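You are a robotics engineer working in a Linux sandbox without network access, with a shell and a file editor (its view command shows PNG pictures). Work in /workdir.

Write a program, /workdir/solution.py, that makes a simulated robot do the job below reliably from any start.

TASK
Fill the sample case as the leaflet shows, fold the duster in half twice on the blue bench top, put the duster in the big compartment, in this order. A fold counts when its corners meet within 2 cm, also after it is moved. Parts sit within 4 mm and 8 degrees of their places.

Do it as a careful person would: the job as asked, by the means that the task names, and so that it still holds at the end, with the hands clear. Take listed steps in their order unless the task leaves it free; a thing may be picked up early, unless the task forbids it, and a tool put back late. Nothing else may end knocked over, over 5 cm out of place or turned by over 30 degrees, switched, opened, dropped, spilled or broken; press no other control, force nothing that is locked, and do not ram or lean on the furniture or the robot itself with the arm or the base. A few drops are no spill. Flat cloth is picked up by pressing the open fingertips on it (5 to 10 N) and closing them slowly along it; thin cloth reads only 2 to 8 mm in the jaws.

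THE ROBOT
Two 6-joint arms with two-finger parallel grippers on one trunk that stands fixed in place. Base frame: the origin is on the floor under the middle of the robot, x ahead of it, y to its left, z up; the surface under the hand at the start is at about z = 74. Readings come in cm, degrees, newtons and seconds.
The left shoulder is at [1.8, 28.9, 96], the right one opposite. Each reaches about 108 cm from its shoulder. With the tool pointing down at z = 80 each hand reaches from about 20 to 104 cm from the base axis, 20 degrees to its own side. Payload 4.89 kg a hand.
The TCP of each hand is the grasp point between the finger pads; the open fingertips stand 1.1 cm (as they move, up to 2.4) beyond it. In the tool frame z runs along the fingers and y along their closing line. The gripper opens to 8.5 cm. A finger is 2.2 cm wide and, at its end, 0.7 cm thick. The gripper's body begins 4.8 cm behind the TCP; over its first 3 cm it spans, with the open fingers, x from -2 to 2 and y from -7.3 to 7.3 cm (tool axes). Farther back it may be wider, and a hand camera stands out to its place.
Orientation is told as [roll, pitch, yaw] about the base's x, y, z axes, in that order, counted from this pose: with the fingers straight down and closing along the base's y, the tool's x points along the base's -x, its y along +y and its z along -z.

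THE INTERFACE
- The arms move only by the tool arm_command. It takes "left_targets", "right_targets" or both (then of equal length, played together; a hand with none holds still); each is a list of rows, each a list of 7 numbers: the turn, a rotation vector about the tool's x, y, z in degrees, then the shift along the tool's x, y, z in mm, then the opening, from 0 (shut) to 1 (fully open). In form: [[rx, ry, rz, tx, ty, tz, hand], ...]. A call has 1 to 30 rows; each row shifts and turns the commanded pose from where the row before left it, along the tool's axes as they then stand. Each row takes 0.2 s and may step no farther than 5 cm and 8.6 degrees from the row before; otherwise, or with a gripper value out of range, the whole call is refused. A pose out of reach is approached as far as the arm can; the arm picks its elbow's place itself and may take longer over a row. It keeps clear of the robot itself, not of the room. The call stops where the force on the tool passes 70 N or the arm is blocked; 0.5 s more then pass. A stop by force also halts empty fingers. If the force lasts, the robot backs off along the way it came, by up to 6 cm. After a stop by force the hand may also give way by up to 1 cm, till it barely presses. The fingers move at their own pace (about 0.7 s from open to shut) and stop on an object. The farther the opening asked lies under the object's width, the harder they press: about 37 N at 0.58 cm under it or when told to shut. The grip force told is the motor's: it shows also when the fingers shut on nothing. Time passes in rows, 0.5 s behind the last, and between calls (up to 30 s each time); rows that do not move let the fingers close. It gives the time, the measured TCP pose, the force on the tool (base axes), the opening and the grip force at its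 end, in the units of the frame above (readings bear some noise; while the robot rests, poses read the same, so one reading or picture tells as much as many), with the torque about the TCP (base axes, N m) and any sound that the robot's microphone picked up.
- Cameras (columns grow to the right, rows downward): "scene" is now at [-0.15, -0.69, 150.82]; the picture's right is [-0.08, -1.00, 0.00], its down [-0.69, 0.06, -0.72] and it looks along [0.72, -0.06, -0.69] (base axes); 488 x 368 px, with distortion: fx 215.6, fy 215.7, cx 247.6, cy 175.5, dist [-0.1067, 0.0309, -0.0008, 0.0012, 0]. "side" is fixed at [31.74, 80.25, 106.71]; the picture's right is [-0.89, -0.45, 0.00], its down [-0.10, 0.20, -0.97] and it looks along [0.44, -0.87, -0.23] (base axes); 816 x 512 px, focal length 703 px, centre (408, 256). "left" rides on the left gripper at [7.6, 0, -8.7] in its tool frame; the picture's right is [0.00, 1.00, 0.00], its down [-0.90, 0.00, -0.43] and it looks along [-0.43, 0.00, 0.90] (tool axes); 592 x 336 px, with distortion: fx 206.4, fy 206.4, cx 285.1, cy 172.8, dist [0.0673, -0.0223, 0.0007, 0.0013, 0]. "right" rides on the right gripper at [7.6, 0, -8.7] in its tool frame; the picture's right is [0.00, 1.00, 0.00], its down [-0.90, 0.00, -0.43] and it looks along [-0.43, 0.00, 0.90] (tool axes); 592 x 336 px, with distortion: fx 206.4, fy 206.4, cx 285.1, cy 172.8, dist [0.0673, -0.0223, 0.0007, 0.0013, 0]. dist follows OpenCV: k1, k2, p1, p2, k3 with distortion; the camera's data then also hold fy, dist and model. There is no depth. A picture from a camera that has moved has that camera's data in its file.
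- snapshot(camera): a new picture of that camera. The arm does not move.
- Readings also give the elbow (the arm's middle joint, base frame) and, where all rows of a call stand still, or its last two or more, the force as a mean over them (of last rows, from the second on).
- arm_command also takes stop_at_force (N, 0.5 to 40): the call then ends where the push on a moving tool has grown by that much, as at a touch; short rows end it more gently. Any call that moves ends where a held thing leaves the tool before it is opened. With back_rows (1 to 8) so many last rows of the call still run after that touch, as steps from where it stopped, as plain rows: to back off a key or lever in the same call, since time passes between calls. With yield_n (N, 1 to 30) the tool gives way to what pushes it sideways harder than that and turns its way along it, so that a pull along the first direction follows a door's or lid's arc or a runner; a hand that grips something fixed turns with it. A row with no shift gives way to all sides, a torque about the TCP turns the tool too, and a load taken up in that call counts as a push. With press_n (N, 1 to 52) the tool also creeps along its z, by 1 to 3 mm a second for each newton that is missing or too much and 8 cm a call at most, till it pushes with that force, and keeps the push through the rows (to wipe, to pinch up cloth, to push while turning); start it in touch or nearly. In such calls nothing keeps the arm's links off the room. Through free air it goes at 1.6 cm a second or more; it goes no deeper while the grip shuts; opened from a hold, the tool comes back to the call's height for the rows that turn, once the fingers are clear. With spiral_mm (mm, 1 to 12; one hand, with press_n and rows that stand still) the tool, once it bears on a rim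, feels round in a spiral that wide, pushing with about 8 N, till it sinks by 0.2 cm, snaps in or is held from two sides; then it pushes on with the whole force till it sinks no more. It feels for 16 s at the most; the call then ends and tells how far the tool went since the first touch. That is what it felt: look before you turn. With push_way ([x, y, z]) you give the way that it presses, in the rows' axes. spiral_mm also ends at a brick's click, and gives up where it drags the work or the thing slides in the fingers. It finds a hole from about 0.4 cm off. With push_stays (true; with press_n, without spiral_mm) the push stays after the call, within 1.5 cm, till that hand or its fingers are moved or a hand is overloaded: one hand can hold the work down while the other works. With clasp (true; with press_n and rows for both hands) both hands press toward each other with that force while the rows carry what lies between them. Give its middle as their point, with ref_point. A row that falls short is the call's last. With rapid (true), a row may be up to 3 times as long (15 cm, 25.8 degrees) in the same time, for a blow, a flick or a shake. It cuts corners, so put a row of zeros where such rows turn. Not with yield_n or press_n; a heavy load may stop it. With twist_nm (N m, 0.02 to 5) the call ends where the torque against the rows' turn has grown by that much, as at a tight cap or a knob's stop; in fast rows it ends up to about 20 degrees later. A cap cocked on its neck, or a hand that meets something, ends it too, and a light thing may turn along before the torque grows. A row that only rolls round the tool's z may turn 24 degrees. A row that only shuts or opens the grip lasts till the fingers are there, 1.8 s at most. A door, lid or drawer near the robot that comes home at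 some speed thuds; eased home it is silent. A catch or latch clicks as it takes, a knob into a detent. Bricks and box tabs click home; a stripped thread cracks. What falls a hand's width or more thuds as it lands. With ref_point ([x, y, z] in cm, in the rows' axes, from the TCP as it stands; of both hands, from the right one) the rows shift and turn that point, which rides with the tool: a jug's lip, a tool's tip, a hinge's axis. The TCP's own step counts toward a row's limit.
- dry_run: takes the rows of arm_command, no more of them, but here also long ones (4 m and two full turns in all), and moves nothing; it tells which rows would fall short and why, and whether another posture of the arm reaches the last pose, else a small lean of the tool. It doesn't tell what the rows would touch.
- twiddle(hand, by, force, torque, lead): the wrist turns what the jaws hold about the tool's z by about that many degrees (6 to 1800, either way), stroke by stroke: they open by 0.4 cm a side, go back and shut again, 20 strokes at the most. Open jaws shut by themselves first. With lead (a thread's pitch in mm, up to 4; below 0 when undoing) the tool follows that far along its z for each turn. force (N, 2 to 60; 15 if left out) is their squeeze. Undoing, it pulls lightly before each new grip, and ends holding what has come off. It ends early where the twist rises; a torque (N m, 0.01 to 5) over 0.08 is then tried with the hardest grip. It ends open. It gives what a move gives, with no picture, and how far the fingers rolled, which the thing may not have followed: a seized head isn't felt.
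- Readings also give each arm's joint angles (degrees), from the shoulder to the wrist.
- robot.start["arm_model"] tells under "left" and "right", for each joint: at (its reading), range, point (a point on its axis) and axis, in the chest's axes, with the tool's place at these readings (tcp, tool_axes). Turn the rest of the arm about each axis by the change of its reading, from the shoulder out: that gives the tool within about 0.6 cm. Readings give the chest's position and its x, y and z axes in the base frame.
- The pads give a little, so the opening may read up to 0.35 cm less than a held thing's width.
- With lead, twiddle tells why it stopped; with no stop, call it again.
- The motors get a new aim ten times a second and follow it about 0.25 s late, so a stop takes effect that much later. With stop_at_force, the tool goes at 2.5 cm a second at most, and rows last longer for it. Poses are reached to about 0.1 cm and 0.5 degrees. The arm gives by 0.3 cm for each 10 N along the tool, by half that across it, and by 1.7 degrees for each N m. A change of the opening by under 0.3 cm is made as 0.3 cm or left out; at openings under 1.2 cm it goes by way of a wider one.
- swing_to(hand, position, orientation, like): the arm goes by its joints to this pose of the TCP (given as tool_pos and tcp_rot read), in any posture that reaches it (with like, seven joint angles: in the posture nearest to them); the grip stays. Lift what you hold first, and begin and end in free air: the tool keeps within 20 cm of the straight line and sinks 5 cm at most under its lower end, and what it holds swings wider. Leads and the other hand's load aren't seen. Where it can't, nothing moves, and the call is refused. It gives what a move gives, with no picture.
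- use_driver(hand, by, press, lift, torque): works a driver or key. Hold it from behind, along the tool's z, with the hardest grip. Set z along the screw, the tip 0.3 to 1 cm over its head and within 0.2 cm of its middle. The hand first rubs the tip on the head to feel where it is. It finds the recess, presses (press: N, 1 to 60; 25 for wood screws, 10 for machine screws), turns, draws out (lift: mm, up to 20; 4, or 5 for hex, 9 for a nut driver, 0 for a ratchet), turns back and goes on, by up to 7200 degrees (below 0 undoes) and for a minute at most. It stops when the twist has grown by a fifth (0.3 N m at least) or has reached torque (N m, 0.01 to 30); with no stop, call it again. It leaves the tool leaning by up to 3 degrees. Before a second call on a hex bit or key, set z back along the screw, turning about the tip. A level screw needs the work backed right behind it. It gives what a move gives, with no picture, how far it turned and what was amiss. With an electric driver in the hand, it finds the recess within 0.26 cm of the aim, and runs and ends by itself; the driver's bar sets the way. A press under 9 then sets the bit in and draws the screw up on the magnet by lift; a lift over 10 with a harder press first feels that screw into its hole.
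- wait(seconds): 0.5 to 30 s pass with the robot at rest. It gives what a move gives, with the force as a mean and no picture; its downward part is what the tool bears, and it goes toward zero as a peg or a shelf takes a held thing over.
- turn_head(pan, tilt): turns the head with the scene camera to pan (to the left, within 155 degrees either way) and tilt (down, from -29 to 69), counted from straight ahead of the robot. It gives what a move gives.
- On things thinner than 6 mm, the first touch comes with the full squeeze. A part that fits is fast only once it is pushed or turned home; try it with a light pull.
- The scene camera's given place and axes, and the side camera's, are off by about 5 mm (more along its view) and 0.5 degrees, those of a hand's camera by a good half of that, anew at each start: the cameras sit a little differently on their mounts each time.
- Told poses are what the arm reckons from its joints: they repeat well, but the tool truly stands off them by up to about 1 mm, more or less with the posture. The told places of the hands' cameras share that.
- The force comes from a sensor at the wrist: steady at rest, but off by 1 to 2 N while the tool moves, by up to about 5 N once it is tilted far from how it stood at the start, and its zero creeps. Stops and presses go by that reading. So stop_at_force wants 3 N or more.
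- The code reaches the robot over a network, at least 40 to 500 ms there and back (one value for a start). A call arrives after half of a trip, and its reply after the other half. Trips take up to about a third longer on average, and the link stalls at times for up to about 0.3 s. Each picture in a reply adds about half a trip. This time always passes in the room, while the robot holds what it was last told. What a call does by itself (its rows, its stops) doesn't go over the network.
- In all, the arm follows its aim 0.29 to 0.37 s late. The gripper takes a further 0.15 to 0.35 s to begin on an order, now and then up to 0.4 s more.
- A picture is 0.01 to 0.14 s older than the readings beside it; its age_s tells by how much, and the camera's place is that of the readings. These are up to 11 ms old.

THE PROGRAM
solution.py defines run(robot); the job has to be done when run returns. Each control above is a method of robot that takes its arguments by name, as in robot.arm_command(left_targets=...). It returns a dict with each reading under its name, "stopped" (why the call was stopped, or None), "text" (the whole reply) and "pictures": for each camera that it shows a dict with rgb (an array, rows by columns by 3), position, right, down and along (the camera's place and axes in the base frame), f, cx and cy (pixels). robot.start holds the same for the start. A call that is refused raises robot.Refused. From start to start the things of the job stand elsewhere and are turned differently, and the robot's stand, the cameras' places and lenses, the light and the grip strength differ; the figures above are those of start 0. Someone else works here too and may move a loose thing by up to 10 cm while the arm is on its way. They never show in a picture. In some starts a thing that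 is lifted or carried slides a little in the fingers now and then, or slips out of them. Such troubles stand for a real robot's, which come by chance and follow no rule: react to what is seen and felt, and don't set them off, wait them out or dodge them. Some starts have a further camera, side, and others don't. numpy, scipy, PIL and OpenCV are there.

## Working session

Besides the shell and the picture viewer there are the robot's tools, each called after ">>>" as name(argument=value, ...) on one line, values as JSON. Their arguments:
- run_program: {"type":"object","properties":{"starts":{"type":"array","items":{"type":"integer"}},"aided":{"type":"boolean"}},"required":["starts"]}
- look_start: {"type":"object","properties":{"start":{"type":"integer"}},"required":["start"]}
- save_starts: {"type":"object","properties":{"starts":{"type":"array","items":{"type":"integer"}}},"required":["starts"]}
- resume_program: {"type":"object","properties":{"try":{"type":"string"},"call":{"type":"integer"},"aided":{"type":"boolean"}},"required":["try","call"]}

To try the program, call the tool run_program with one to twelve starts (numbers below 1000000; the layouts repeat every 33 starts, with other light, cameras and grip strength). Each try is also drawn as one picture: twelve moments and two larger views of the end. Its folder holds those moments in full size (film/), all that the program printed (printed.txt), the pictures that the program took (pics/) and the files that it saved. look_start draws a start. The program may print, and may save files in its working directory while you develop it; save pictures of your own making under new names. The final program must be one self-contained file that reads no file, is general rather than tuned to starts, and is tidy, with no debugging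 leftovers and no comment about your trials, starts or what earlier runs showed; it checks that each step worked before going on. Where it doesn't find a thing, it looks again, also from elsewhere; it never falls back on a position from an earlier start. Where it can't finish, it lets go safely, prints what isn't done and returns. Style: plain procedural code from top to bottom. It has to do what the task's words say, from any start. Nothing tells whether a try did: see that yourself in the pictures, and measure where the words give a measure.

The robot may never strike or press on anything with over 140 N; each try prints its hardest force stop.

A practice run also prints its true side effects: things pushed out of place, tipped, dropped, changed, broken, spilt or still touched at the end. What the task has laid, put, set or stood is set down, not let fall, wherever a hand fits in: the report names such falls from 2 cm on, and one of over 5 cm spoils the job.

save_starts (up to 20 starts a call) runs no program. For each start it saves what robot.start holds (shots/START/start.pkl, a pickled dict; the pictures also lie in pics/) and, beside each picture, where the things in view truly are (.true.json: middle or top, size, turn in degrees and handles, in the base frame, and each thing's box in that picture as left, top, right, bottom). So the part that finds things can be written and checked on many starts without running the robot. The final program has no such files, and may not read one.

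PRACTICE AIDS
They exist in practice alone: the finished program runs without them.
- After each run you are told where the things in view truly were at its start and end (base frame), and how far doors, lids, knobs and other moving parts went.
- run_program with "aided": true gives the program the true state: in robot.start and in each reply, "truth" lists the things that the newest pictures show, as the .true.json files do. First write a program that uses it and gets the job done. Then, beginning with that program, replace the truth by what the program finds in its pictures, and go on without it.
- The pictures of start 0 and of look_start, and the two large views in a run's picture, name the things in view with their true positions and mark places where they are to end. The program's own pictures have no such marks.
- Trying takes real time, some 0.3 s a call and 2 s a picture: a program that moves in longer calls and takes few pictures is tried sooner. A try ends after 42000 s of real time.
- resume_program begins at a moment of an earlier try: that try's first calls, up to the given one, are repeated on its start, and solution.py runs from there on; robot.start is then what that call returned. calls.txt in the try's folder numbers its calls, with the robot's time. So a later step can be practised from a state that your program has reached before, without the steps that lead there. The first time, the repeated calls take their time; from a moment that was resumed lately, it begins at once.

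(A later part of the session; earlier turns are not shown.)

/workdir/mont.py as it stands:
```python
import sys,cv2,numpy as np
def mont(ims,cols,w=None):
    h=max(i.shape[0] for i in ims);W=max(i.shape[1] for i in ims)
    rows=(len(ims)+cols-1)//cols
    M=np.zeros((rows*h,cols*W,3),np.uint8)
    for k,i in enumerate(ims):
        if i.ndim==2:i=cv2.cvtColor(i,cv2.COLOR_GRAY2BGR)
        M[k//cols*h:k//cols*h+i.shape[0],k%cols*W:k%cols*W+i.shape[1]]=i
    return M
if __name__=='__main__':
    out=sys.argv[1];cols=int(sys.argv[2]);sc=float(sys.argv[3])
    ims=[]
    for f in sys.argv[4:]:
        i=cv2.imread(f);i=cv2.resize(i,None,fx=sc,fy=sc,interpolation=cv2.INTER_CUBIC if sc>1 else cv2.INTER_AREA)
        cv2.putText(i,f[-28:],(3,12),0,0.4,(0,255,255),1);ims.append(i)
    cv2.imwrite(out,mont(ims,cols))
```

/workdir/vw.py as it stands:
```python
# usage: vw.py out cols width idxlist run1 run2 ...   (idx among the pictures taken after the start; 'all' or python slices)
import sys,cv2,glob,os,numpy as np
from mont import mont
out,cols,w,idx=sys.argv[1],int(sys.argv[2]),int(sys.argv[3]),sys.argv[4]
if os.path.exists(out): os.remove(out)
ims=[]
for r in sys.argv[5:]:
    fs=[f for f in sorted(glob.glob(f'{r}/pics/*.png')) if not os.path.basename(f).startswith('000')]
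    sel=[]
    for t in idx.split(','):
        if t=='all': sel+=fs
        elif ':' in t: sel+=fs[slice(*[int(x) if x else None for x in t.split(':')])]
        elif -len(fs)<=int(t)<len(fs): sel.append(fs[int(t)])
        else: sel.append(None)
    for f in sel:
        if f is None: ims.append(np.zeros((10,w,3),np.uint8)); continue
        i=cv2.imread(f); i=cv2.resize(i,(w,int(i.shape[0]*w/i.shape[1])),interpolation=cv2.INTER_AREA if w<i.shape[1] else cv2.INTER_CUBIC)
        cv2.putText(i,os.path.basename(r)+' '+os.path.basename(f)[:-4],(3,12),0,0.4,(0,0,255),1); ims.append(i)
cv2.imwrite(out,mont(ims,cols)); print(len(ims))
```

>>> run_program(starts=[0,1,2,4,5,6,7,8,16,17,20,22], aided=true)

```text
start 0: the program ran to its end; ended at 222 s after 118 calls; force stops 0; side effects: none; picture: runs/008_start0/film.png
truly, at the start (base frame, cm): sample case middle [81.7, 0.9, 75.1], turned 165.0 degrees; neon sample middle [98.4, -38.3, 74.8], turned -103.0 degrees; neon sample middle [71.1, -30.1, 74.8], turned -85.0 degrees; neon sample middle [68.4, -22.5, 74.8], turned -107.0 degrees; neon sample middle [67.7, -35.6, 74.8], turned -75.0 degrees; neon sample middle [77.1, -41.9, 74.8], turned 101.0 degrees; neon sample middle [86.5, -34.9, 74.8], turned -86.0 degrees; neon sample middle [81.4, -21.8, 74.8], turned -87.0 degrees; neon sample middle [68.2, -42.1, 74.8], turned 48.0 degrees; remote middle [99.2, -26.6, 74.8], turned 173.0 degrees; battery pack middle [83.9, -28.3, 75.1], turned 105.0 degrees; duster middle [82.5, 32.8, 76.4], its own corners [[78.6, 42.4, 76.4], [83.4, 36.8, 74.1], [91.5, 28.5, 74.5], [81.4, 40.2, 76.4]], 20% lying open; blue bench top top [94.0, 10.0, 74.0], turned -90.0 degrees; big compartment top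 [87.2, 5.7, 74.5], turned 165.0 degrees
truly, at the end (base frame, cm): sample case middle [81.6, 1.0, 75.1], turned 165.0 degrees; neon sample middle [90.1, -12.1, 75.3], turned -15.0 degrees; neon sample middle [86.8, -11.2, 75.3], turned -15.0 degrees; neon sample middle [83.7, -10.3, 75.3], turned -15.0 degrees; neon sample middle [80.5, -9.5, 75.3], turned -15.0 degrees; neon sample middle [77.1, -47.5, 74.8], turned 93.0 degrees; neon sample middle [74.2, -7.8, 75.3], turned -15.0 degrees; neon sample middle [71.0, -6.9, 75.3], turned -15.0 degrees; neon sample middle [67.8, -6.0, 75.3], turned 166.0 degrees; remote middle [99.2, -26.6, 74.8], turned 173.0 degrees; battery pack middle [74.6, 13.8, 75.6], turned 166.0 degrees; duster middle [82.5, 32.8, 76.4], its own corners [[78.6, 42.4, 76.4], [83.4, 36.8, 74.1], [91.5, 28.5, 74.5], [81.4, 40.2, 76.4]], 20% lying open; blue bench top top [94.0, 10.0, 74.0], turned -90.0 degrees; big compartment top [87.0, 5.8, 74.5], turned 165.0 degrees; leaflet middle [115.3, 0.1, 87.3], turned -92.0 degrees

start 1: the program ran to its end; ended at 210 s after 120 calls; force stops 0; side effects: none; picture: runs/008_start1/film.png
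truly, at the start (base frame, cm): sample case middle [77.6, 3.5, 75.1], turned 176.0 degrees; neon sample middle [106.2, -37.5, 74.8], turned -39.0 degrees; neon sample middle [78.2, -33.3, 74.8], turned -77.0 degrees; neon sample middle [69.3, -25.0, 74.8], turned 166.0 degrees; neon sample middle [81.8, -22.6, 74.8], turned 151.0 degrees; neon sample middle [67.6, -36.5, 74.8], turned -81.0 degrees; neon sample middle [63.5, -21.5, 74.8], turned -4.0 degrees; neon sample middle [74.1, -21.3, 74.8], turned 178.0 degrees; neon sample middle [99.1, -30.0, 74.8], turned -103.0 degrees; remote middle [94.3, -20.1, 74.8], turned 164.0 degrees; battery pack middle [90.4, -39.3, 75.1], turned 70.0 degrees; duster middle [82.9, 30.2, 75.7], its own corners [[76.9, 37.6, 76.3], [81.6, 33.3, 74.1], [95.3, 25.2, 74.1], [80.9, 38.0, 76.2]], 27% lying open; blue bench top top [94.0, 10.0, 74.0], turned -90.0 degrees; big compartment top [82.1, 9.2, 74.5], turned 176.0 degrees
truly, at the end (base frame, cm): sample case middle [77.6, 3.4, 75.1], turned 176.0 degrees; neon sample middle [106.2, -37.5, 74.8], turned -39.0 degrees; neon sample middle [85.0, -7.6, 75.3], turned -4.0 degrees; neon sample middle [81.7, -7.3, 75.3], turned 176.0 degrees; neon sample middle [78.5, -7.1, 75.3], turned 177.0 degrees; neon sample middle [75.2, -6.9, 75.3], turned -4.0 degrees; neon sample middle [71.8, -6.6, 75.3], turned -5.0 degrees; neon sample middle [68.6, -6.4, 75.3], turned 176.0 degrees; neon sample middle [65.2, -6.1, 75.3], turned -4.0 degrees; remote middle [67.7, 5.3, 75.3], turned 176.0 degrees; battery pack middle [68.4, 14.7, 75.6], turned 176.0 degrees; duster middle [82.9, 30.2, 75.7], its own corners [[76.9, 37.6, 76.3], [81.6, 33.3, 74.1], [95.3, 25.2, 74.1], [80.9, 38.0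, 76.2]], 27% lying open; blue bench top top [94.0, 10.0, 74.0], turned -90.0 degrees; big compartment top [82.1, 9.1, 74.5], turned 176.0 degrees; leaflet middle [116.4, -3.0, 87.3], turned -96.0 degrees

start 2: the program ran to its end; ended at 237 s after 109 calls; force stops 0; side effects: none; picture: runs/008_start2/film.png
truly, at the start (base frame, cm): sample case middle [87.3, -7.3, 75.1], turned 86.0 degrees; neon sample middle [102.3, -33.7, 74.8], turned -157.0 degrees; neon sample middle [91.8, -44.4, 74.8], turned 137.0 degrees; neon sample middle [71.9, -55.5, 74.8], turned 111.0 degrees; neon sample middle [71.1, -45.5, 74.8], turned 117.0 degrees; neon sample middle [91.0, -29.2, 74.8], turned 125.0 degrees; neon sample middle [80.5, -53.0, 74.8], turned 9.0 degrees; neon sample middle [82.9, -40.4, 74.8], turned -3.0 degrees; neon sample middle [68.9, -40.0, 74.8], turned -103.0 degrees; remote middle [87.6, -53.2, 74.8], turned 86.0 degrees; battery pack middle [81.1, -31.3, 75.1], turned -103.0 degrees; duster middle [81.3, 24.0, 75.8], its own corners [[74.3, 30.8, 76.3], [80.1, 27.3, 74.1], [90.6, 23.6, 74.5], [74.4, 30.2, 74.9]], 21% lying open; blue bench top top [99.0, 0.0, 74.0], turned -90.0 degrees; big compartment top [93.0, -11.7, 74.5], turned 86.0 degrees
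truly, at the end (base frame, cm): sample case middle [87.1, -7.5, 75.1], turned 86.0 degrees; neon sample middle [102.3, -33.7, 74.8], turned -157.0 degrees; neon sample middle [76.1, -15.0, 75.3], turned 86.0 degrees; neon sample middle [76.3, -11.8, 75.3], turned 86.0 degrees; neon sample middle [76.9, -8.5, 75.7], turned 87.0 degrees; neon sample middle [76.9, -5.1, 75.3], turned 86.0 degrees; neon sample middle [76.9, -1.9, 75.3], turned 86.0 degrees; neon sample middle [77.2, 1.5, 75.3], turned 87.0 degrees; neon sample middle [77.6, 4.7, 75.7], turned -95.0 degrees; remote middle [89.0, 2.4, 75.3], turned 86.0 degrees; battery pack middle [81.1, -31.3, 75.1], turned -103.0 degrees; duster middle [81.3, 24.0, 75.8], its own corners [[74.3, 30.8, 76.3], [80.1, 27.3, 74.1], [90.6, 23.6, 74.5], [74.4, 30.2, 74.9]], 21% lying open; blue bench top top [99.0, 0.0, 74.0], turned -90.0 degrees; big compartment top [92.8, -11.9, 74.5], turned 86.0 degrees; leaflet middle [122.3, -17.5, 87.3], turned -87.0 degrees

start 4: the program ran to its end; ended at 227 s after 132 calls; force stops 0; side effects: none; picture: runs/008_start4/film.png
truly, at the start (base frame, cm): sample case middle [79.9, 1.5, 75.1], turned 82.0 degrees; neon sample middle [79.0, -20.0, 74.8], turned -79.0 degrees; neon sample middle [65.3, -30.4, 74.8], turned -87.0 degrees; neon sample middle [72.6, -25.0, 74.8], turned 96.0 degrees; neon sample middle [77.4, -42.8, 74.8], turned -88.0 degrees; neon sample middle [64.5, -39.6, 74.8], turned -57.0 degrees; neon sample middle [73.6, -33.4, 74.8], turned 157.0 degrees; neon sample middle [95.9, -20.1, 74.8], turned 42.0 degrees; neon sample middle [63.5, -23.4, 74.8], turned 179.0 degrees; remote middle [86.8, -33.4, 74.8], turned -107.0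 degrees; battery pack middle [103.0, -29.0, 75.1], turned -63.0 degrees; duster middle [77.2, 32.3, 75.7], its own corners [[69.1, 39.5, 75.6], [76.3, 36.0, 74.1], [87.4, 28.3, 74.6], [77.7, 42.0, 74.1]], 27% lying open; blue bench top top [94.0, 10.0, 74.0], turned -90.0 degrees; big compartment top [85.3, -3.3, 74.5], turned 82.0 degrees
truly, at the end (base frame, cm): sample case middle [80.0, 1.6, 75.1], turned 82.0 degrees; neon sample middle [68.2, -8.3, 75.3], turned -98.0 degrees; neon sample middle [68.6, -5.0, 75.3], turned -98.0 degrees; neon sample middle [69.0, -1.8, 75.3], turned 81.0 degrees; neon sample middle [69.4, 1.3, 75.3], turned -98.0 degrees; neon sample middle [69.9, 4.6, 75.3], turned -98.0 degrees; neon sample middle [70.4, 7.8, 75.3], turned 82.0 degrees; neon sample middle [70.9, 11.1, 75.3], turned 82.0 degrees; neon sample middle [71.4, 14.4, 75.3], turned 82.0 degrees; remote middle [82.6, 11.4, 75.3], turned -99.0 degrees; battery pack middle [91.7, 10.0, 75.6], turned -98.0 degrees; duster middle [77.2, 32.3, 75.7], its own corners [[69.1, 39.5, 75.6], [76.3, 36.0, 74.1], [87.4, 28.3, 74.6], [77.7, 42.0, 74.1]], 27% lying open; blue bench top top [94.0, 10.0, 74.0], turned -90.0 degrees; big compartment top [85.4, -3.2, 74.5], turned 82.0 degrees; leaflet middle [113.1, 0.3, 87.3], turned -84.0 degrees

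start 5: the program ran to its end; ended at 222 s after 135 calls; force stops 0; side effects: none; picture: runs/008_start5/film.png
truly, at the start (base frame, cm): sample case middle [78.0, 2.9, 75.1], turned -86.0 degrees; neon sample middle [71.9, -24.4, 74.8], turned -72.0 degrees; neon sample middle [88.1, -46.4, 74.8], turned -58.0 degrees; neon sample middle [63.5, -20.3, 74.8], turned -156.0 degrees; neon sample middle [76.8, -29.8, 74.8], turned -72.0 degrees; neon sample middle [64.3, -30.9, 74.8], turned -163.0 degrees; neon sample middle [79.3, -35.8, 74.8], turned 69.0 degrees; neon sample middle [87.9, -28.6, 74.8], turned -64.0 degrees; neon sample middle [67.3, -48.1, 74.8], turned -146.0 degrees; remote middle [87.2, -18.5, 74.8], turned 50.0 degrees; battery pack middle [95.8, -25.2, 75.1], turned -92.0 degrees; duster middle [83.7, 26.8, 76.1], its own corners [[78.2, 35.7, 74.2], [83.5, 29.1, 74.1], [92.3, 24.4, 74.1], [81.3, 33.5, 76.3]], 20% lying open; blue bench top top [94.0, 10.0, 74.0], turned -90.0 degrees; big compartment top [71.7, 6.4, 74.5], turned -86.0 degrees
truly, at the end (base frame, cm): sample case middle [77.7, 2.8, 75.1], turned -85.0 degrees; neon sample middle [87.2, 15.3, 75.6], turned -85.0 degrees; neon sample middle [87.6, 11.8, 75.7], turned -85.0 degrees; neon sample middle [87.7, 8.7, 75.6], turned -85.0 degrees; neon sample middle [88.2, 5.3, 75.7], turned -87.0 degrees; neon sample middle [88.4, 2.0, 75.7], turned -85.0 degrees; neon sample middle [88.6, -1.2, 75.3], turned 95.0 degrees; neon sample middle [88.9, -4.5, 75.3], turned -86.0 degrees; neon sample middle [89.1, -7.8, 75.3], turned -86.0 degrees; remote middle [77.5, -7.2, 75.3], turned 95.0 degrees; battery pack middle [69.8, -7.8, 76.2], turned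 -85.0 degrees; duster middle [83.7, 26.8, 76.1], its own corners [[78.2, 35.7, 74.2], [83.5, 29.1, 74.1], [92.3, 24.4, 74.1], [81.3, 33.5, 76.3]], 20% lying open; blue bench top top [94.0, 10.0, 74.0], turned -90.0 degrees; big compartment top [71.4, 6.3, 74.5], turned -85.0 degrees; leaflet middle [114.6, -2.6, 87.3], turned -100.0 degrees

start 6: the program ran to its end; ended at 336 s after 138 calls; force stops 0; side effects: none; picture: runs/008_start6/film.png
truly, at the start (base frame, cm): sample case middle [79.7, 0.2, 75.1], turned -98.0 degrees; neon sample middle [70.3, -44.2, 74.8], turned -16.0 degrees; neon sample middle [88.5, -40.1, 74.8], turned -172.0 degrees; neon sample middle [67.4, -20.3, 74.8], turned -95.0 degrees; neon sample middle [74.8, -28.1, 74.8], turned -2.0 degrees; neon sample middle [62.9, -40.2, 74.8], turned -39.0 degrees; neon sample middle [61.9, -27.8, 74.8], turned 156.0 degrees; neon sample middle [88.8, -25.1, 74.8], turned 128.0 degrees; neon sample middle [67.7, -31.2, 74.8], turned 163.0 degrees; remote middle [77.8, -42.4, 74.8], turned -135.0 degrees; battery pack middle [98.5, -20.8, 75.1], turned -133.0 degrees; duster middle [84.2, 28.3, 76.4], its own corners [[79.2, 38.2, 75.2], [83.5, 30.0, 74.1], [92.1, 28.2, 74.1], [80.4, 35.7, 76.0]], 20% lying open; blue bench top top [94.0, 10.0, 74.0], turned -90.0 degrees; big compartment top [74.3, 5.0, 74.5], turned -98.0 degrees
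truly, at the end (base frame, cm): sample case middle [79.2, 0.3, 75.1], turned -99.0 degrees; neon sample middle [91.3, 10.0, 75.3], turned -99.0 degrees; neon sample middle [90.8, 6.7, 75.3], turned -99.0 degrees; neon sample middle [90.2, 3.6, 75.3], turned -99.0 degrees; neon sample middle [90.3, 0.1, 75.7], turned -100.0 degrees; neon sample middle [89.3, -3.0, 75.3], turned -99.0 degrees; neon sample middle [89.3, -6.4, 75.7], turned 81.0 degrees; neon sample middle [88.9, -9.0, 76.1], turned 84.0 degrees; neon sample middle [88.4, -12.9, 75.7], turned 82.0 degrees; remote middle [77.2, -9.6, 75.8], turned -100.0 degrees; battery pack middle [67.3, -8.0, 75.6], turned -99.0 degrees; duster middle [84.2, 28.3, 76.4], its own corners [[79.2, 38.2, 75.2], [83.5, 30.0, 74.1], [92.1, 28.2, 74.1], [80.4, 35.7, 76.0]], 20% lying open; blue bench top top [94.0, 10.0, 74.0], turned -90.0 degrees; big compartment top [73.9, 5.1, 74.5], turned -99.0 degrees; leaflet middle [115.6, -2.3, 87.3], turned -90.0 degrees

start 7: the program ran to its end; ended at 332 s after 135 calls; force stops 0; side effects: none; picture: runs/008_start7/film.png
truly, at the start (base frame, cm): sample case middle [80.0, -8.9, 75.1], turned 107.0 degrees; neon sample middle [96.4, -42.1, 74.8], turned -30.0 degrees; neon sample middle [62.4, -32.9, 74.8], turned 162.0 degrees; neon sample middle [88.6, -55.9, 74.8], turned 107.0 degrees; neon sample middle [70.6, -40.1, 74.8], turned -109.0 degrees; neon sample middle [79.6, -45.7, 74.8], turned -98.0 degrees; neon sample middle [89.6, -41.1, 74.8], turned -164.0 degrees; neon sample middle [78.7, -52.9, 74.8], turned 11.0 degrees; neon sample middle [68.1, -55.3, 74.8], turned -171.0 degrees; remote middle [81.8, -35.6, 74.8], turned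 -4.0 degrees; battery pack middle [69.9, -46.4, 75.1], turned -44.0 degrees; duster middle [81.5, 26.0, 75.7], its own corners [[75.8, 35.0, 76.0], [80.5, 27.7, 74.1], [90.8, 21.4, 74.7], [82.2, 34.7, 74.1]], 24% lying open; blue bench top top [94.0, 0.0, 74.0], turned -90.0 degrees; big compartment top [86.9, -11.0, 74.5], turned 107.0 degrees
truly, at the end (base frame, cm): sample case middle [79.6, -9.1, 75.1], turned 106.0 degrees; neon sample middle [94.6, -36.4, 74.8], turned -30.0 degrees; neon sample middle [71.9, -20.0, 75.3], turned 106.0 degrees; neon sample middle [71.0, -16.7, 75.3], turned 106.0 degrees; neon sample middle [70.7, -13.7, 76.1], turned -74.0 degrees; neon sample middle [70.0, -10.5, 76.1], turned -74.0 degrees; neon sample middle [69.0, -7.5, 76.1], turned -74.0 degrees; neon sample middle [67.3, -4.9, 76.1], turned 103.0 degrees; neon sample middle [66.4, -1.0, 75.3], turned -73.0 degrees; remote middle [78.1, 0.8, 75.3], turned 106.0 degrees; battery pack middle [87.0, 3.4, 75.6], turned -75.0 degrees; duster middle [81.5, 26.0, 75.7], its own corners [[75.8, 35.0, 76.0], [80.5, 27.7, 74.1], [90.8, 21.4, 74.7], [82.2, 34.7, 74.1]], 24% lying open; blue bench top top [94.0, 0.0, 74.0], turned -90.0 degrees; big compartment top [86.5, -11.3, 74.5], turned 106.0 degrees; leaflet middle [114.2, -23.0, 87.3], turned -85.0 degrees

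start 8: the program ran to its end; ended at 242 s after 122 calls; force stops 0; side effects: none; picture: runs/008_start8/film.png
truly, at the start (base frame, cm): sample case middle [79.2, -2.4, 75.1], turned 7.0 degrees; neon sample middle [71.1, -49.6, 74.8], turned -83.0 degrees; neon sample middle [67.8, -36.2, 74.8], turned 76.0 degrees; neon sample middle [68.9, -26.3, 74.8], turned -85.0 degrees; neon sample middle [84.6, -30.9, 74.8], turned 6.0 degrees; neon sample middle [72.0, -41.1, 74.8], turned -102.0 degrees; neon sample middle [92.9, -46.0, 74.8], turned -71.0 degrees; neon sample middle [83.0, -42.5, 74.8], turned 57.0 degrees; neon sample middle [77.6, -32.8, 74.8], turned -113.0 degrees; remote middle [92.5, -25.5, 74.8], turned 105.0 degrees; battery pack middle [83.9, -50.3, 75.1], turned 43.0 degrees; duster middle [79.2, 26.8, 75.8], its own corners [[70.8, 33.6, 75.2], [78.2, 31.3, 74.1], [86.0, 28.4, 74.1], [72.0, 32.1, 75.5]], 19% lying open; blue bench top top [94.0, 5.0, 74.0], turned -90.0 degrees; big compartment top [76.0, -8.9, 74.5], turned 7.0 degrees
truly, at the end (base frame, cm): sample case middle [79.4, -2.6, 75.1], turned 6.0 degrees; neon sample middle [66.9, 6.5, 75.3], turned 6.0 degrees; neon sample middle [70.1, 6.8, 75.3], turned -173.0 degrees; neon sample middle [68.9, -26.3, 74.8], turned -85.0 degrees; neon sample middle [76.6, 7.5, 75.3], turned -174.0 degrees; neon sample middle [79.9, 7.8, 75.3], turned 7.0 degrees; neon sample middle [83.1, 8.3, 75.3], turned 6.0 degrees; neon sample middle [86.5, 8.8, 75.5], turned -174.0 degrees; neon sample middle [77.6, -32.8, 74.8], turned -113.0 degrees; remote middle [89.4, -2.6, 75.3], turned -174.0 degrees; battery pack middle [90.4, -11.8, 75.6], turned -173.0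 degrees; duster middle [79.2, 26.8, 75.8], its own corners [[70.8, 33.6, 75.2], [78.2, 31.3, 74.1], [86.0, 28.4, 74.1], [72.0, 32.1, 75.5]], 19% lying open; blue bench top top [94.0, 5.0, 74.0], turned -90.0 degrees; big compartment top [76.1, -9.0, 74.5], turned 6.0 degrees; leaflet middle [113.2, -19.4, 87.3], turned -84.0 degrees

start 16: the program ran to its end; ended at 196 s after 131 calls; force stops 0; side effects: none; picture: runs/008_start16/film.png
truly, at the start (base frame, cm): sample case middle [82.3, -21.3, 75.1], turned 87.0 degrees; neon sample middle [80.1, -47.1, 74.8], turned -72.0 degrees; neon sample middle [65.8, -50.7, 74.8], turned -97.0 degrees; neon sample middle [95.7, -53.1, 74.8], turned 79.0 degrees; neon sample middle [79.6, -53.6, 74.8], turned -59.0 degrees; neon sample middle [78.7, -60.6, 74.8], turned 93.0 degrees; neon sample middle [96.3, -62.5, 74.8], turned 142.0 degrees; neon sample middle [84.9, -40.9, 74.8], turned -108.0 degrees; neon sample middle [70.6, -42.5, 74.8], turned -71.0 degrees; remote middle [97.2, -44.3, 74.8], turned -87.0 degrees; battery pack middle [65.8, -60.6, 75.1], turned -128.0 degrees; duster middle [79.3, 15.8, 75.9], its own corners [[72.5, 21.6, 76.4], [78.9, 19.2, 74.1], [88.8, 15.8, 74.1], [75.2, 18.8, 77.0]], 20% lying open; blue bench top top [94.0, -10.0, 74.0], turned -90.0 degrees; big compartment top [88.1, -25.6, 74.5], turned 87.0 degrees
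truly, at the end (base frame, cm): sample case middle [82.2, -21.3, 75.1], turned 87.0 degrees; neon sample middle [71.1, -32.2, 75.3], turned -93.0 degrees; neon sample middle [71.4, -29.1, 75.3], turned -93.0 degrees; neon sample middle [71.5, -25.8, 75.3], turned 87.0 degrees; neon sample middle [71.8, -22.4, 75.3], turned -93.0 degrees; neon sample middle [71.8, -19.2, 75.3], turned 87.0 degrees; neon sample middle [72.1, -15.9, 75.3], turned 88.0 degrees; neon sample middle [72.4, -12.5, 75.7], turned -94.0 degrees; neon sample middle [72.5, -9.3, 75.3], turned -93.0 degrees; remote middle [83.9, -11.4, 75.3], turned -93.0 degrees; battery pack middle [93.2, -11.9, 75.6], turned -93.0 degrees; duster middle [79.3, 15.8, 75.9], its own corners [[72.5, 21.6, 76.4], [78.9, 19.2, 74.1], [88.8, 15.8, 74.1], [75.2, 18.8, 77.0]], 20% lying open; blue bench top top [94.0, -10.0, 74.0], turned -90.0 degrees; big compartment top [88.0, -25.6, 74.5], turned 87.0 degrees; leaflet middle [114.0, -29.4, 87.3], turned -91.0 degrees; neon gull middle [64.2, 88.5, 74.8], turned -91.0 degrees

start 17: the program ran to its end; ended at 216 s after 133 calls; force stops 3, the hardest at 70 N; side effects: none; picture: runs/008_start17/film.png
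truly, at the start (base frame, cm): sample case middle [82.2, -0.5, 75.1], turned 93.0 degrees; neon sample middle [92.5, -24.3, 74.8], turned -58.0 degrees; neon sample middle [70.3, -45.9, 74.8], turned -56.0 degrees; neon sample middle [71.4, -27.9, 74.8], turned -47.0 degrees; neon sample middle [78.9, -31.1, 74.8], turned -171.0 degrees; neon sample middle [69.0, -19.3, 74.8], turned -107.0 degrees; neon sample middle [85.9, -46.0, 74.8], turned 88.0 degrees; neon sample middle [80.9, -40.6, 74.8], turned -88.0 degrees; neon sample middle [82.6, -22.3, 74.8], turned 125.0 degrees; remote middle [93.4, -34.2, 74.8], turned -55.0 degrees; battery pack middle [103.0, -20.1, 75.1], turned -51.0 degrees; duster middle [88.6, 32.0, 75.8], its own corners [[80.0, 37.7, 74.8], [88.0, 36.0, 74.1], [99.7, 33.8, 74.4], [81.5, 37.3, 75.5]], 21% lying open; blue bench top top [99.0, 10.0, 74.0], turned -90.0 degrees; big compartment top [88.4, -4.2, 74.5], turned 93.0 degrees
truly, at the end (base frame, cm): sample case middle [82.2, -0.5, 75.1], turned 93.0 degrees; neon sample middle [72.5, -12.5, 75.7], turned -87.0 degrees; neon sample middle [72.3, -22.2, 74.6], turned 119.0 degrees; neon sample middle [72.0, -6.0, 75.3], turned -87.0 degrees; neon sample middle [71.8, -2.7, 75.3], turned -87.0 degrees; neon sample middle [68.8, -19.1, 74.8], turned -107.0 degrees; neon sample middle [71.9, 4.0, 75.7], turned 92.0 degrees; neon sample middle [78.7, -20.1, 74.9], turned -54.0 degrees; neon sample middle [71.9, 10.5, 75.7], turned 93.0 degrees; remote middle [82.9, 9.5, 75.3], turned -87.0 degrees; battery pack middle [92.1, 10.0, 75.6], turned -87.0 degrees; duster middle [88.6, 32.0, 75.8], its own corners [[80.0, 37.7, 74.8], [88.0, 36.0, 74.1], [99.7, 33.8, 74.4], [81.5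, 37.3, 75.5]], 21% lying open; blue bench top top [99.0, 10.0, 74.0], turned -90.0 degrees; big compartment top [88.4, -4.2, 74.5], turned 93.0 degrees; leaflet middle [119.1, -4.4, 87.3], turned -86.0 degrees

start 20: the program ran to its end; ended at 245 s after 122 calls; force stops 0; side effects: none; picture: runs/008_start20/film.png
truly, at the start (base frame, cm): sample case middle [80.4, -29.0, 75.1], turned -89.0 degrees; neon sample middle [88.8, -74.4, 74.8], turned -93.0 degrees; neon sample middle [66.7, -76.5, 74.8], turned -91.0 degrees; neon sample middle [77.1, -62.3, 74.8], turned 44.0 degrees; neon sample middle [68.5, -63.1, 74.8], turned 54.0 degrees; neon sample middle [66.8, -47.3, 74.8], turned -72.0 degrees; neon sample middle [85.5, -66.6, 74.8], turned 23.0 degrees; neon sample middle [76.7, -54.7, 74.8], turned -86.0 degrees; neon sample middle [62.2, -61.8, 74.8], turned 1.0 degrees; remote middle [95.6, -52.9, 74.8], turned -114.0 degrees; battery pack middle [99.0, -61.4, 75.1], turned 155.0 degrees; duster middle [76.4, 4.1, 75.7], its own corners [[69.4, 11.2, 75.6], [75.1, 6.9, 74.1], [87.8, 3.4, 74.6], [71.8, 8.8, 76.1]], 21% lying open; blue bench top top [94.0, -20.0, 74.0], turned -90.0 degrees; big compartment top [74.3, -25.1, 74.5], turned -89.0 degrees
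truly, at the end (base frame, cm): sample case middle [80.1, -28.6, 75.1], turned -89.0 degrees; neon sample middle [90.4, -16.8, 75.3], turned -89.0 degrees; neon sample middle [90.4, -20.2, 75.3], turned -89.0 degrees; neon sample middle [90.4, -23.5, 75.3], turned 91.0 degrees; neon sample middle [90.4, -26.8, 75.3], turned 91.0 degrees; neon sample middle [90.4, -30.0, 75.7], turned -90.0 degrees; neon sample middle [90.7, -33.3, 75.3], turned 91.0 degrees; neon sample middle [89.7, -36.5, 75.7], turned -89.0 degrees; neon sample middle [90.8, -40.0, 75.3], turned 91.0 degrees; remote middle [79.1, -38.7, 75.3], turned -89.0 degrees; battery pack middle [99.0, -61.4, 75.1], turned 155.0 degrees; duster middle [76.4, 4.1, 75.7], its own corners [[69.4, 11.2, 75.6], [75.1, 6.9, 74.1], [87.8, 3.4, 74.6], [71.8, 8.8, 76.1]], 21% lying open; blue bench top top [94.0, -20.0, 74.0], turned -90.0 degrees; big compartment top [74.1, -24.7, 74.5], turned -89.0 degrees; neon gull middle [64.2, 78.5, 74.8], turned -91.0 degrees; neon gull middle [70.5, 78.5, 74.8], turned -90.0 degrees

start 22: the program ran to its end; ended at 240 s after 133 calls; force stops 0; side effects: none; picture: runs/008_start22/film.png
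truly, at the start (base frame, cm): sample case middle [77.4, 7.6, 75.1], turned -174.0 degrees; neon sample middle [67.7, -42.6, 74.8], turned -88.0 degrees; neon sample middle [66.9, -24.7, 74.8], turned -84.0 degrees; neon sample middle [65.4, -16.0, 74.8], turned -72.0 degrees; neon sample middle [75.0, -19.9, 74.8], turned -174.0 degrees; neon sample middle [63.1, -31.3, 74.8], turned -138.0 degrees; neon sample middle [72.8, -35.1, 74.8], turned 133.0 degrees; neon sample middle [80.1, -17.0, 74.8], turned 29.0 degrees; neon sample middle [65.6, -20.4, 74.8], turned -95.0 degrees; remote middle [94.8, -33.5, 74.8], turned -133.0 degrees; battery pack middle [87.3, -19.4, 75.1], turned 76.0 degrees; duster middle [86.1, 39.0, 76.1], its own corners [[78.4, 45.0, 76.1], [85.4, 42.9, 74.1], [95.0, 40.0, 74.1], [82.1, 46.1, 74.9]], 20% lying open; blue bench top top [94.0, 15.0, 74.0], turned -90.0 degrees; big compartment top [80.7, 14.0, 74.5], turned -174.0 degrees
truly, at the end (base frame, cm): sample case middle [77.3, 7.6, 75.1], turned -174.0 degrees; neon sample middle [89.8, -1.6, 75.3], turned 6.0 degrees; neon sample middle [86.6, -1.8, 75.3], turned 6.0 degrees; neon sample middle [71.6, -14.9, 74.8], turned -72.0 degrees; neon sample middle [79.6, -0.8, 75.9], turned 178.0 degrees; neon sample middle [64.8, -27.2, 74.8], turned -120.0 degrees; neon sample middle [73.6, -3.2, 75.3], turned -174.0 degrees; neon sample middle [70.2, -3.8, 75.3], turned -174.0 degrees; neon sample middle [66.9, -4.0, 75.3], turned 6.0 degrees; remote middle [67.3, 7.7, 75.3], turned 6.0 degrees; battery pack middle [66.3, 16.8, 75.6], turned -173.0 degrees; duster middle [86.1, 39.0, 76.1], its own corners [[78.4, 45.0, 76.1], [85.4, 42.9, 74.1], [95.0, 40.0, 74.1], [82.1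, 46.1, 74.9]], 20% lying open; blue bench top top [94.0, 15.0, 74.0], turned -90.0 degrees; big compartment top [80.6, 14.0, 74.5], turned -174.0 degrees; leaflet middle [112.0, 3.6, 87.3], turned -74.0 degrees
```

```bash
cd /workdir; head -42 runs/008_start16/log.txt | cut -c1-260; echo ....; head -40 runs/008_start17/log.txt | cut -c1-230
```

```text
survey #3 t 3.1 real 11 l [76.0, 16.9, 112.0, -0.1, 7.8, -0.2] F [1.1, 0.4, -0.7] gap 8.52 r [76.0, -30.0, 112.0, -0.3, 8.1, -0.2] F [0.2, 0.0, -0.3] gap 8.52  ([[72.5, 21.6, 76.4], [78.9, 19.2, 74.1], [88.8, 15.8, 74.1], [75.2, 18.8, 77.0]], 0.2, 79.5)
red plan ('right', 0, np.float64(18.0), np.float64(357.0))
  res [0.01, 0.11, -0.04, 0.2, -0.35, 0.1]
  res [0.03, 0.02, -0.0, 0.2, -0.22, 0.03]
  gap 1.17 24.7 off [0.02, 0.0, 3.07]
  hover gap 1.17 [-0.09, -0.04, -0.01, 0.1, 0.31, 0.18] [([73.3, -32.2, 79.0], -93.0, 1)]
  res [0.01, -0.05, -0.04, 0.1, -0.21, -0.29]
   stopped: stopped in row 6 (right hand): the force on the tool changed by as much as was asked; the commanded pose now lies on the row's line, as far along as t
  down -0.13 [0.0, -0.1, 0.6]
   stopped: stopped in row 2 (right hand): it sank and bears again, or is held from two sides; the commanded pose is now the measured one
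  spiral [-0.22, -0.05, -0.75] [0.6, -0.5, 1.1] time_s: 23.2 | left_tool_pos: [52.0, 55.09, 100.05] | left_tcp_rot: [0.2, -0.3, -0.1] | left_wrist_force: [0.6, 0.1, 0.1] | left_mean force: [0.79, -0.07, -0.1] | left_wrist_torque: [0.0, 0.08, 0.02] | left_finge
  placed [0.03, 0.22] [74.5, 76.0] 0 case [[82.3, -21.3, 75.1]] t 25.9 95
orange plan ('right', 0, np.float64(-7.0), np.float64(357.0))
  res [-0.02, 0.04, 0.07, -0.0, -0.16, 0.32]
  res [0.02, 0.04, -0.05, 0.1, -0.27, 0.23]
  gap 1.17 24.8 off [-0.01, 0.0, 3.03]
  hover gap 1.17 [0.05, 0.07, -0.05, -0.3, 0.21, 0.09] [([73.7, -28.9, 78.9], -93.0, 1)]
  res [0.0, -0.12, 0.04, 0.1, 0.19, -0.11]
   stopped: stopped in row 5 (right hand): the force on the tool changed by as much as was asked; the commanded pose now lies on the row's line, as far along as t
  down -0.14 [-0.1, -0.3, 1.0]
   stopped: stopped in row 2 (right hand): it sank and bears again, or is held from two sides; the commanded pose is now the measured one
  spiral [-0.23, -0.21, -0.73] [0.3, 0.0, 1.3] time_s: 42.8 | left_tool_pos: [52.0, 55.1, 100.04] | left_tcp_rot: [0.2, -0.3, -0.1] | left_wrist_force: [0.7, 0.2, -0.3] | left_mean force: [0.64, 0.2, -0.2] | left_wrist_torque: [-0.03, 0.1, 0.02] | left_finger_
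  placed [-0.12, 0.18] [74.5, 76.0] 0 case [[82.3, -21.3, 75.1]] t 45.5 156
yellow plan ('right', 5, np.float64(349.0), np.float64(357.0))
  res [-0.03, 0.04, 0.04, -0.09, -0.04, 0.31]
  res [0.01, 0.02, -0.04, 0.2, 0.02, 0.12]
  gap 1.17 24.8 off [0.06, 0.0, 3.15]
  hover gap 1.17 [-0.02, 0.01, -0.08, 0.09, -0.01, -0.19] [([73.7, -25.7, 78.9], 87.0, 1)]
  res [0.1, -0.08, 0.02, -0.0, 0.1, -0.01]
   stopped: stopped in row 6 (right hand): the force on the tool changed by as much as was asked; the commanded pose now lies on the row's line, as far along as t
  down -0.1 [0.2, 0.1, 0.9]
   stopped: stopped in row 2 (right hand): it sank and bears again, or is held from two sides; the commanded pose is now the measured one
  spiral [-0.23, -0.17, -0.74] [1.3, -0.1, 1.7] time_s: 63.4 | left_tool_pos: [52.0, 55.1, 100.05] | left_tcp_rot: [0.2, -0.3, -0.1] | left_wrist_force: [0.5, 0.1, -0.3] | left_mean force: [0.65, 0.06, -0.22] | left_wrist_torque: [-0.01, 0.07, 0.01] | left_fin
  placed [-0.07, 0.16] [74.5, 76.0] 0 case [[82.2, -21.3, 75.1]] t 65.9 211
green plan ('right', 0, np.float64(31.0), np.float64(357.0))
  res [0.07, 0.06, -0.01, -0.1, -0.15, 0.26]
  res [0.01, 0.01, 0.01, 0.4, 0.03, 0.14]
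  gap 1.17 25.2 off [0.01, 0.0, 3.1]
  hover gap 1.17 [0.1, 0.04, -0.02, -0.2, 0.4, 0.08] [([73.9, -22.4, 78.9], -93.0, 1)]
  res [-0.06, 0.01, 0.01, -0.2, 0.01, 0.1]
   stopped: stopped in row 9 (right hand): the force on the tool changed by as much as was asked; the commanded pose now lies on the row's line, as far along as t
  down -0.79 [-0.3, 0.0, 0.9]
....
survey #3 t 1.8 real 8 l [76.0, 17.0, 112.0, 0.1, 7.8, 0.0] F [-0.6, 0.0, -0.8] gap 8.53 r [76.0, -30.0, 112.0, -0.1, 7.8, -0.1] F [0.0, 0.2, 0.2] gap 8.53  ([[80.0, 37.7, 74.8], [88.0, 36.0, 74.1], [99.7, 33.8, 74.4], [81.5, 37.3
red plan ('right', 0, np.float64(32.0), np.float64(363.0))
  res [0.04, -0.05, 0.06, -0.0, -0.22, -0.02]
  res [0.0, -0.03, -0.01, 0.0, -0.08, -0.05]
  gap 1.09 38.0 off [-0.04, 0.0, 3.21]
  hover gap 1.09 [-0.01, -0.02, -0.04, 0.1, -0.19, -0.11] [([74.4, -12.3, 78.9], -87.0, 0)]
  res [-0.01, 0.1, 0.03, 0.1, 0.3, -0.08]
   stopped: stopped in row 5 (right hand): the force on the tool changed by as much as was asked; the commanded pose now lies on the row's line, as far along as t
  down -0.12 [0.3, 0.1, 0.7]
   stopped: stopped in row 2 (right hand): the force on the tool passed its limit at 70 N (the readings are from after the stop); the commanded pose is now the me
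  spiral [-0.08, -0.0, 0.15] [-0.5, 0.1, 5.3] time_s: 20.6 | left_tool_pos: [52.0, 55.0, 99.96] | left_tcp_rot: [0.2, -0.3, -0.2] | left_wrist_force: [-0.6, -0.4, 0.0] | left_mean force: [-0.36, -0.37, -0.11] | left_wrist_torque: 
  placed [-0.28, 0.03] [74.5, 77.1] 21 case [[82.2, -0.5, 75.1]] t 23.7 74
orange plan ('right', 0, np.float64(34.0), np.float64(363.0))
  res [-0.03, -0.05, 0.01, 0.0, -0.06, 0.08]
  res [0.0, -0.03, 0.03, -0.1, -0.08, -0.06]
  gap 1.09 37.7 off [-0.02, 0.0, 3.26]
   stopped: stopped in row 8 (right hand): the held thing left the tool; the commanded pose is now the measured one
  hover gap 0.0 [-0.88, -6.97, -0.02, 6.0, -0.08, -0.11] []
  res [0.02, -0.05, 0.0, 0.3, 0.0, 0.0]
  down -1.17 [0.3, -0.1, 0.0]
  placed [-3.33, 0.01] [74.5, 76.8] 6 case [[82.2, -0.5, 75.1]] t 40.3 118
yellow plan ('right', 0, np.float64(43.0), np.float64(363.0))
  res [-0.01, 0.04, 0.01, -0.1, 0.08, 0.21]
  res [0.04, 0.01, 0.03, 0.4, 0.07, 0.07]
  gap 1.09 37.9 off [0.03, 0.0, 3.27]
  hover gap 1.09 [0.03, 0.04, -0.05, -0.2, -0.11, 0.19] [([74.2, -5.7, 79.0], -87.0, 1)]
  res [0.1, -0.0, 0.01, -0.2, -0.1, 0.09]
   stopped: stopped in row 6 (right hand): the force on the tool changed by as much as was asked; the commanded pose now lies on the row's line, as far along as t
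  down -0.12 [0.0, -0.3, 0.6]
   stopped: stopped in row 2 (right hand): the held thing left the tool; the commanded pose is now the measured one
  spiral [-0.4, -0.06, -0.38] [0.4, 0.2, 1.6] time_s: 58.3 | left_tool_pos: [51.99, 55.01, 99.95] | left_tcp_rot: [0.2, -0.3, -0.2] | left_wrist_force: [-0.1, -0.4, -0.7] | left_mean force: [-0.16, -0.28, -0.56] | left_wrist_torqu
  placed [-0.17, 0.18] [74.5, 76.0] 0 case [[82.2, -0.5, 75.1]] t 61.4 172
green plan ('right', 0, np.float64(-81.0), np.float64(363.0))
  res [0.02, -0.08, 0.05, 0.2, -0.31, 0.05]
  res [0.04, 0.02, -0.02, -0.2, 0.21, -0.07]
  gap 1.12 37.7 off [-0.01, 0.0, 3.2]
  hover gap 1.12 [-0.17, -0.06, -0.02, 0.2, -0.31, 0.08] [([73.8, -2.6, 78.9], -87.0, 0)]
  res [0.03, 0.01, 0.03, 0.1, 0.19, 0.11]
   stopped: stopped in row 5 (right hand): the force on the tool changed by as much as was asked; the commanded pose now lies on the row's line, as far along as t
  down -0.14 [0.4, -0.3, 0.7]
```

```bash
cd /workdir; python3 vw.py tmp/a.png 3 592 0,1,2,3,4,23,24,26,27,29,30,-1 runs/008_start16
```

```text
12
```

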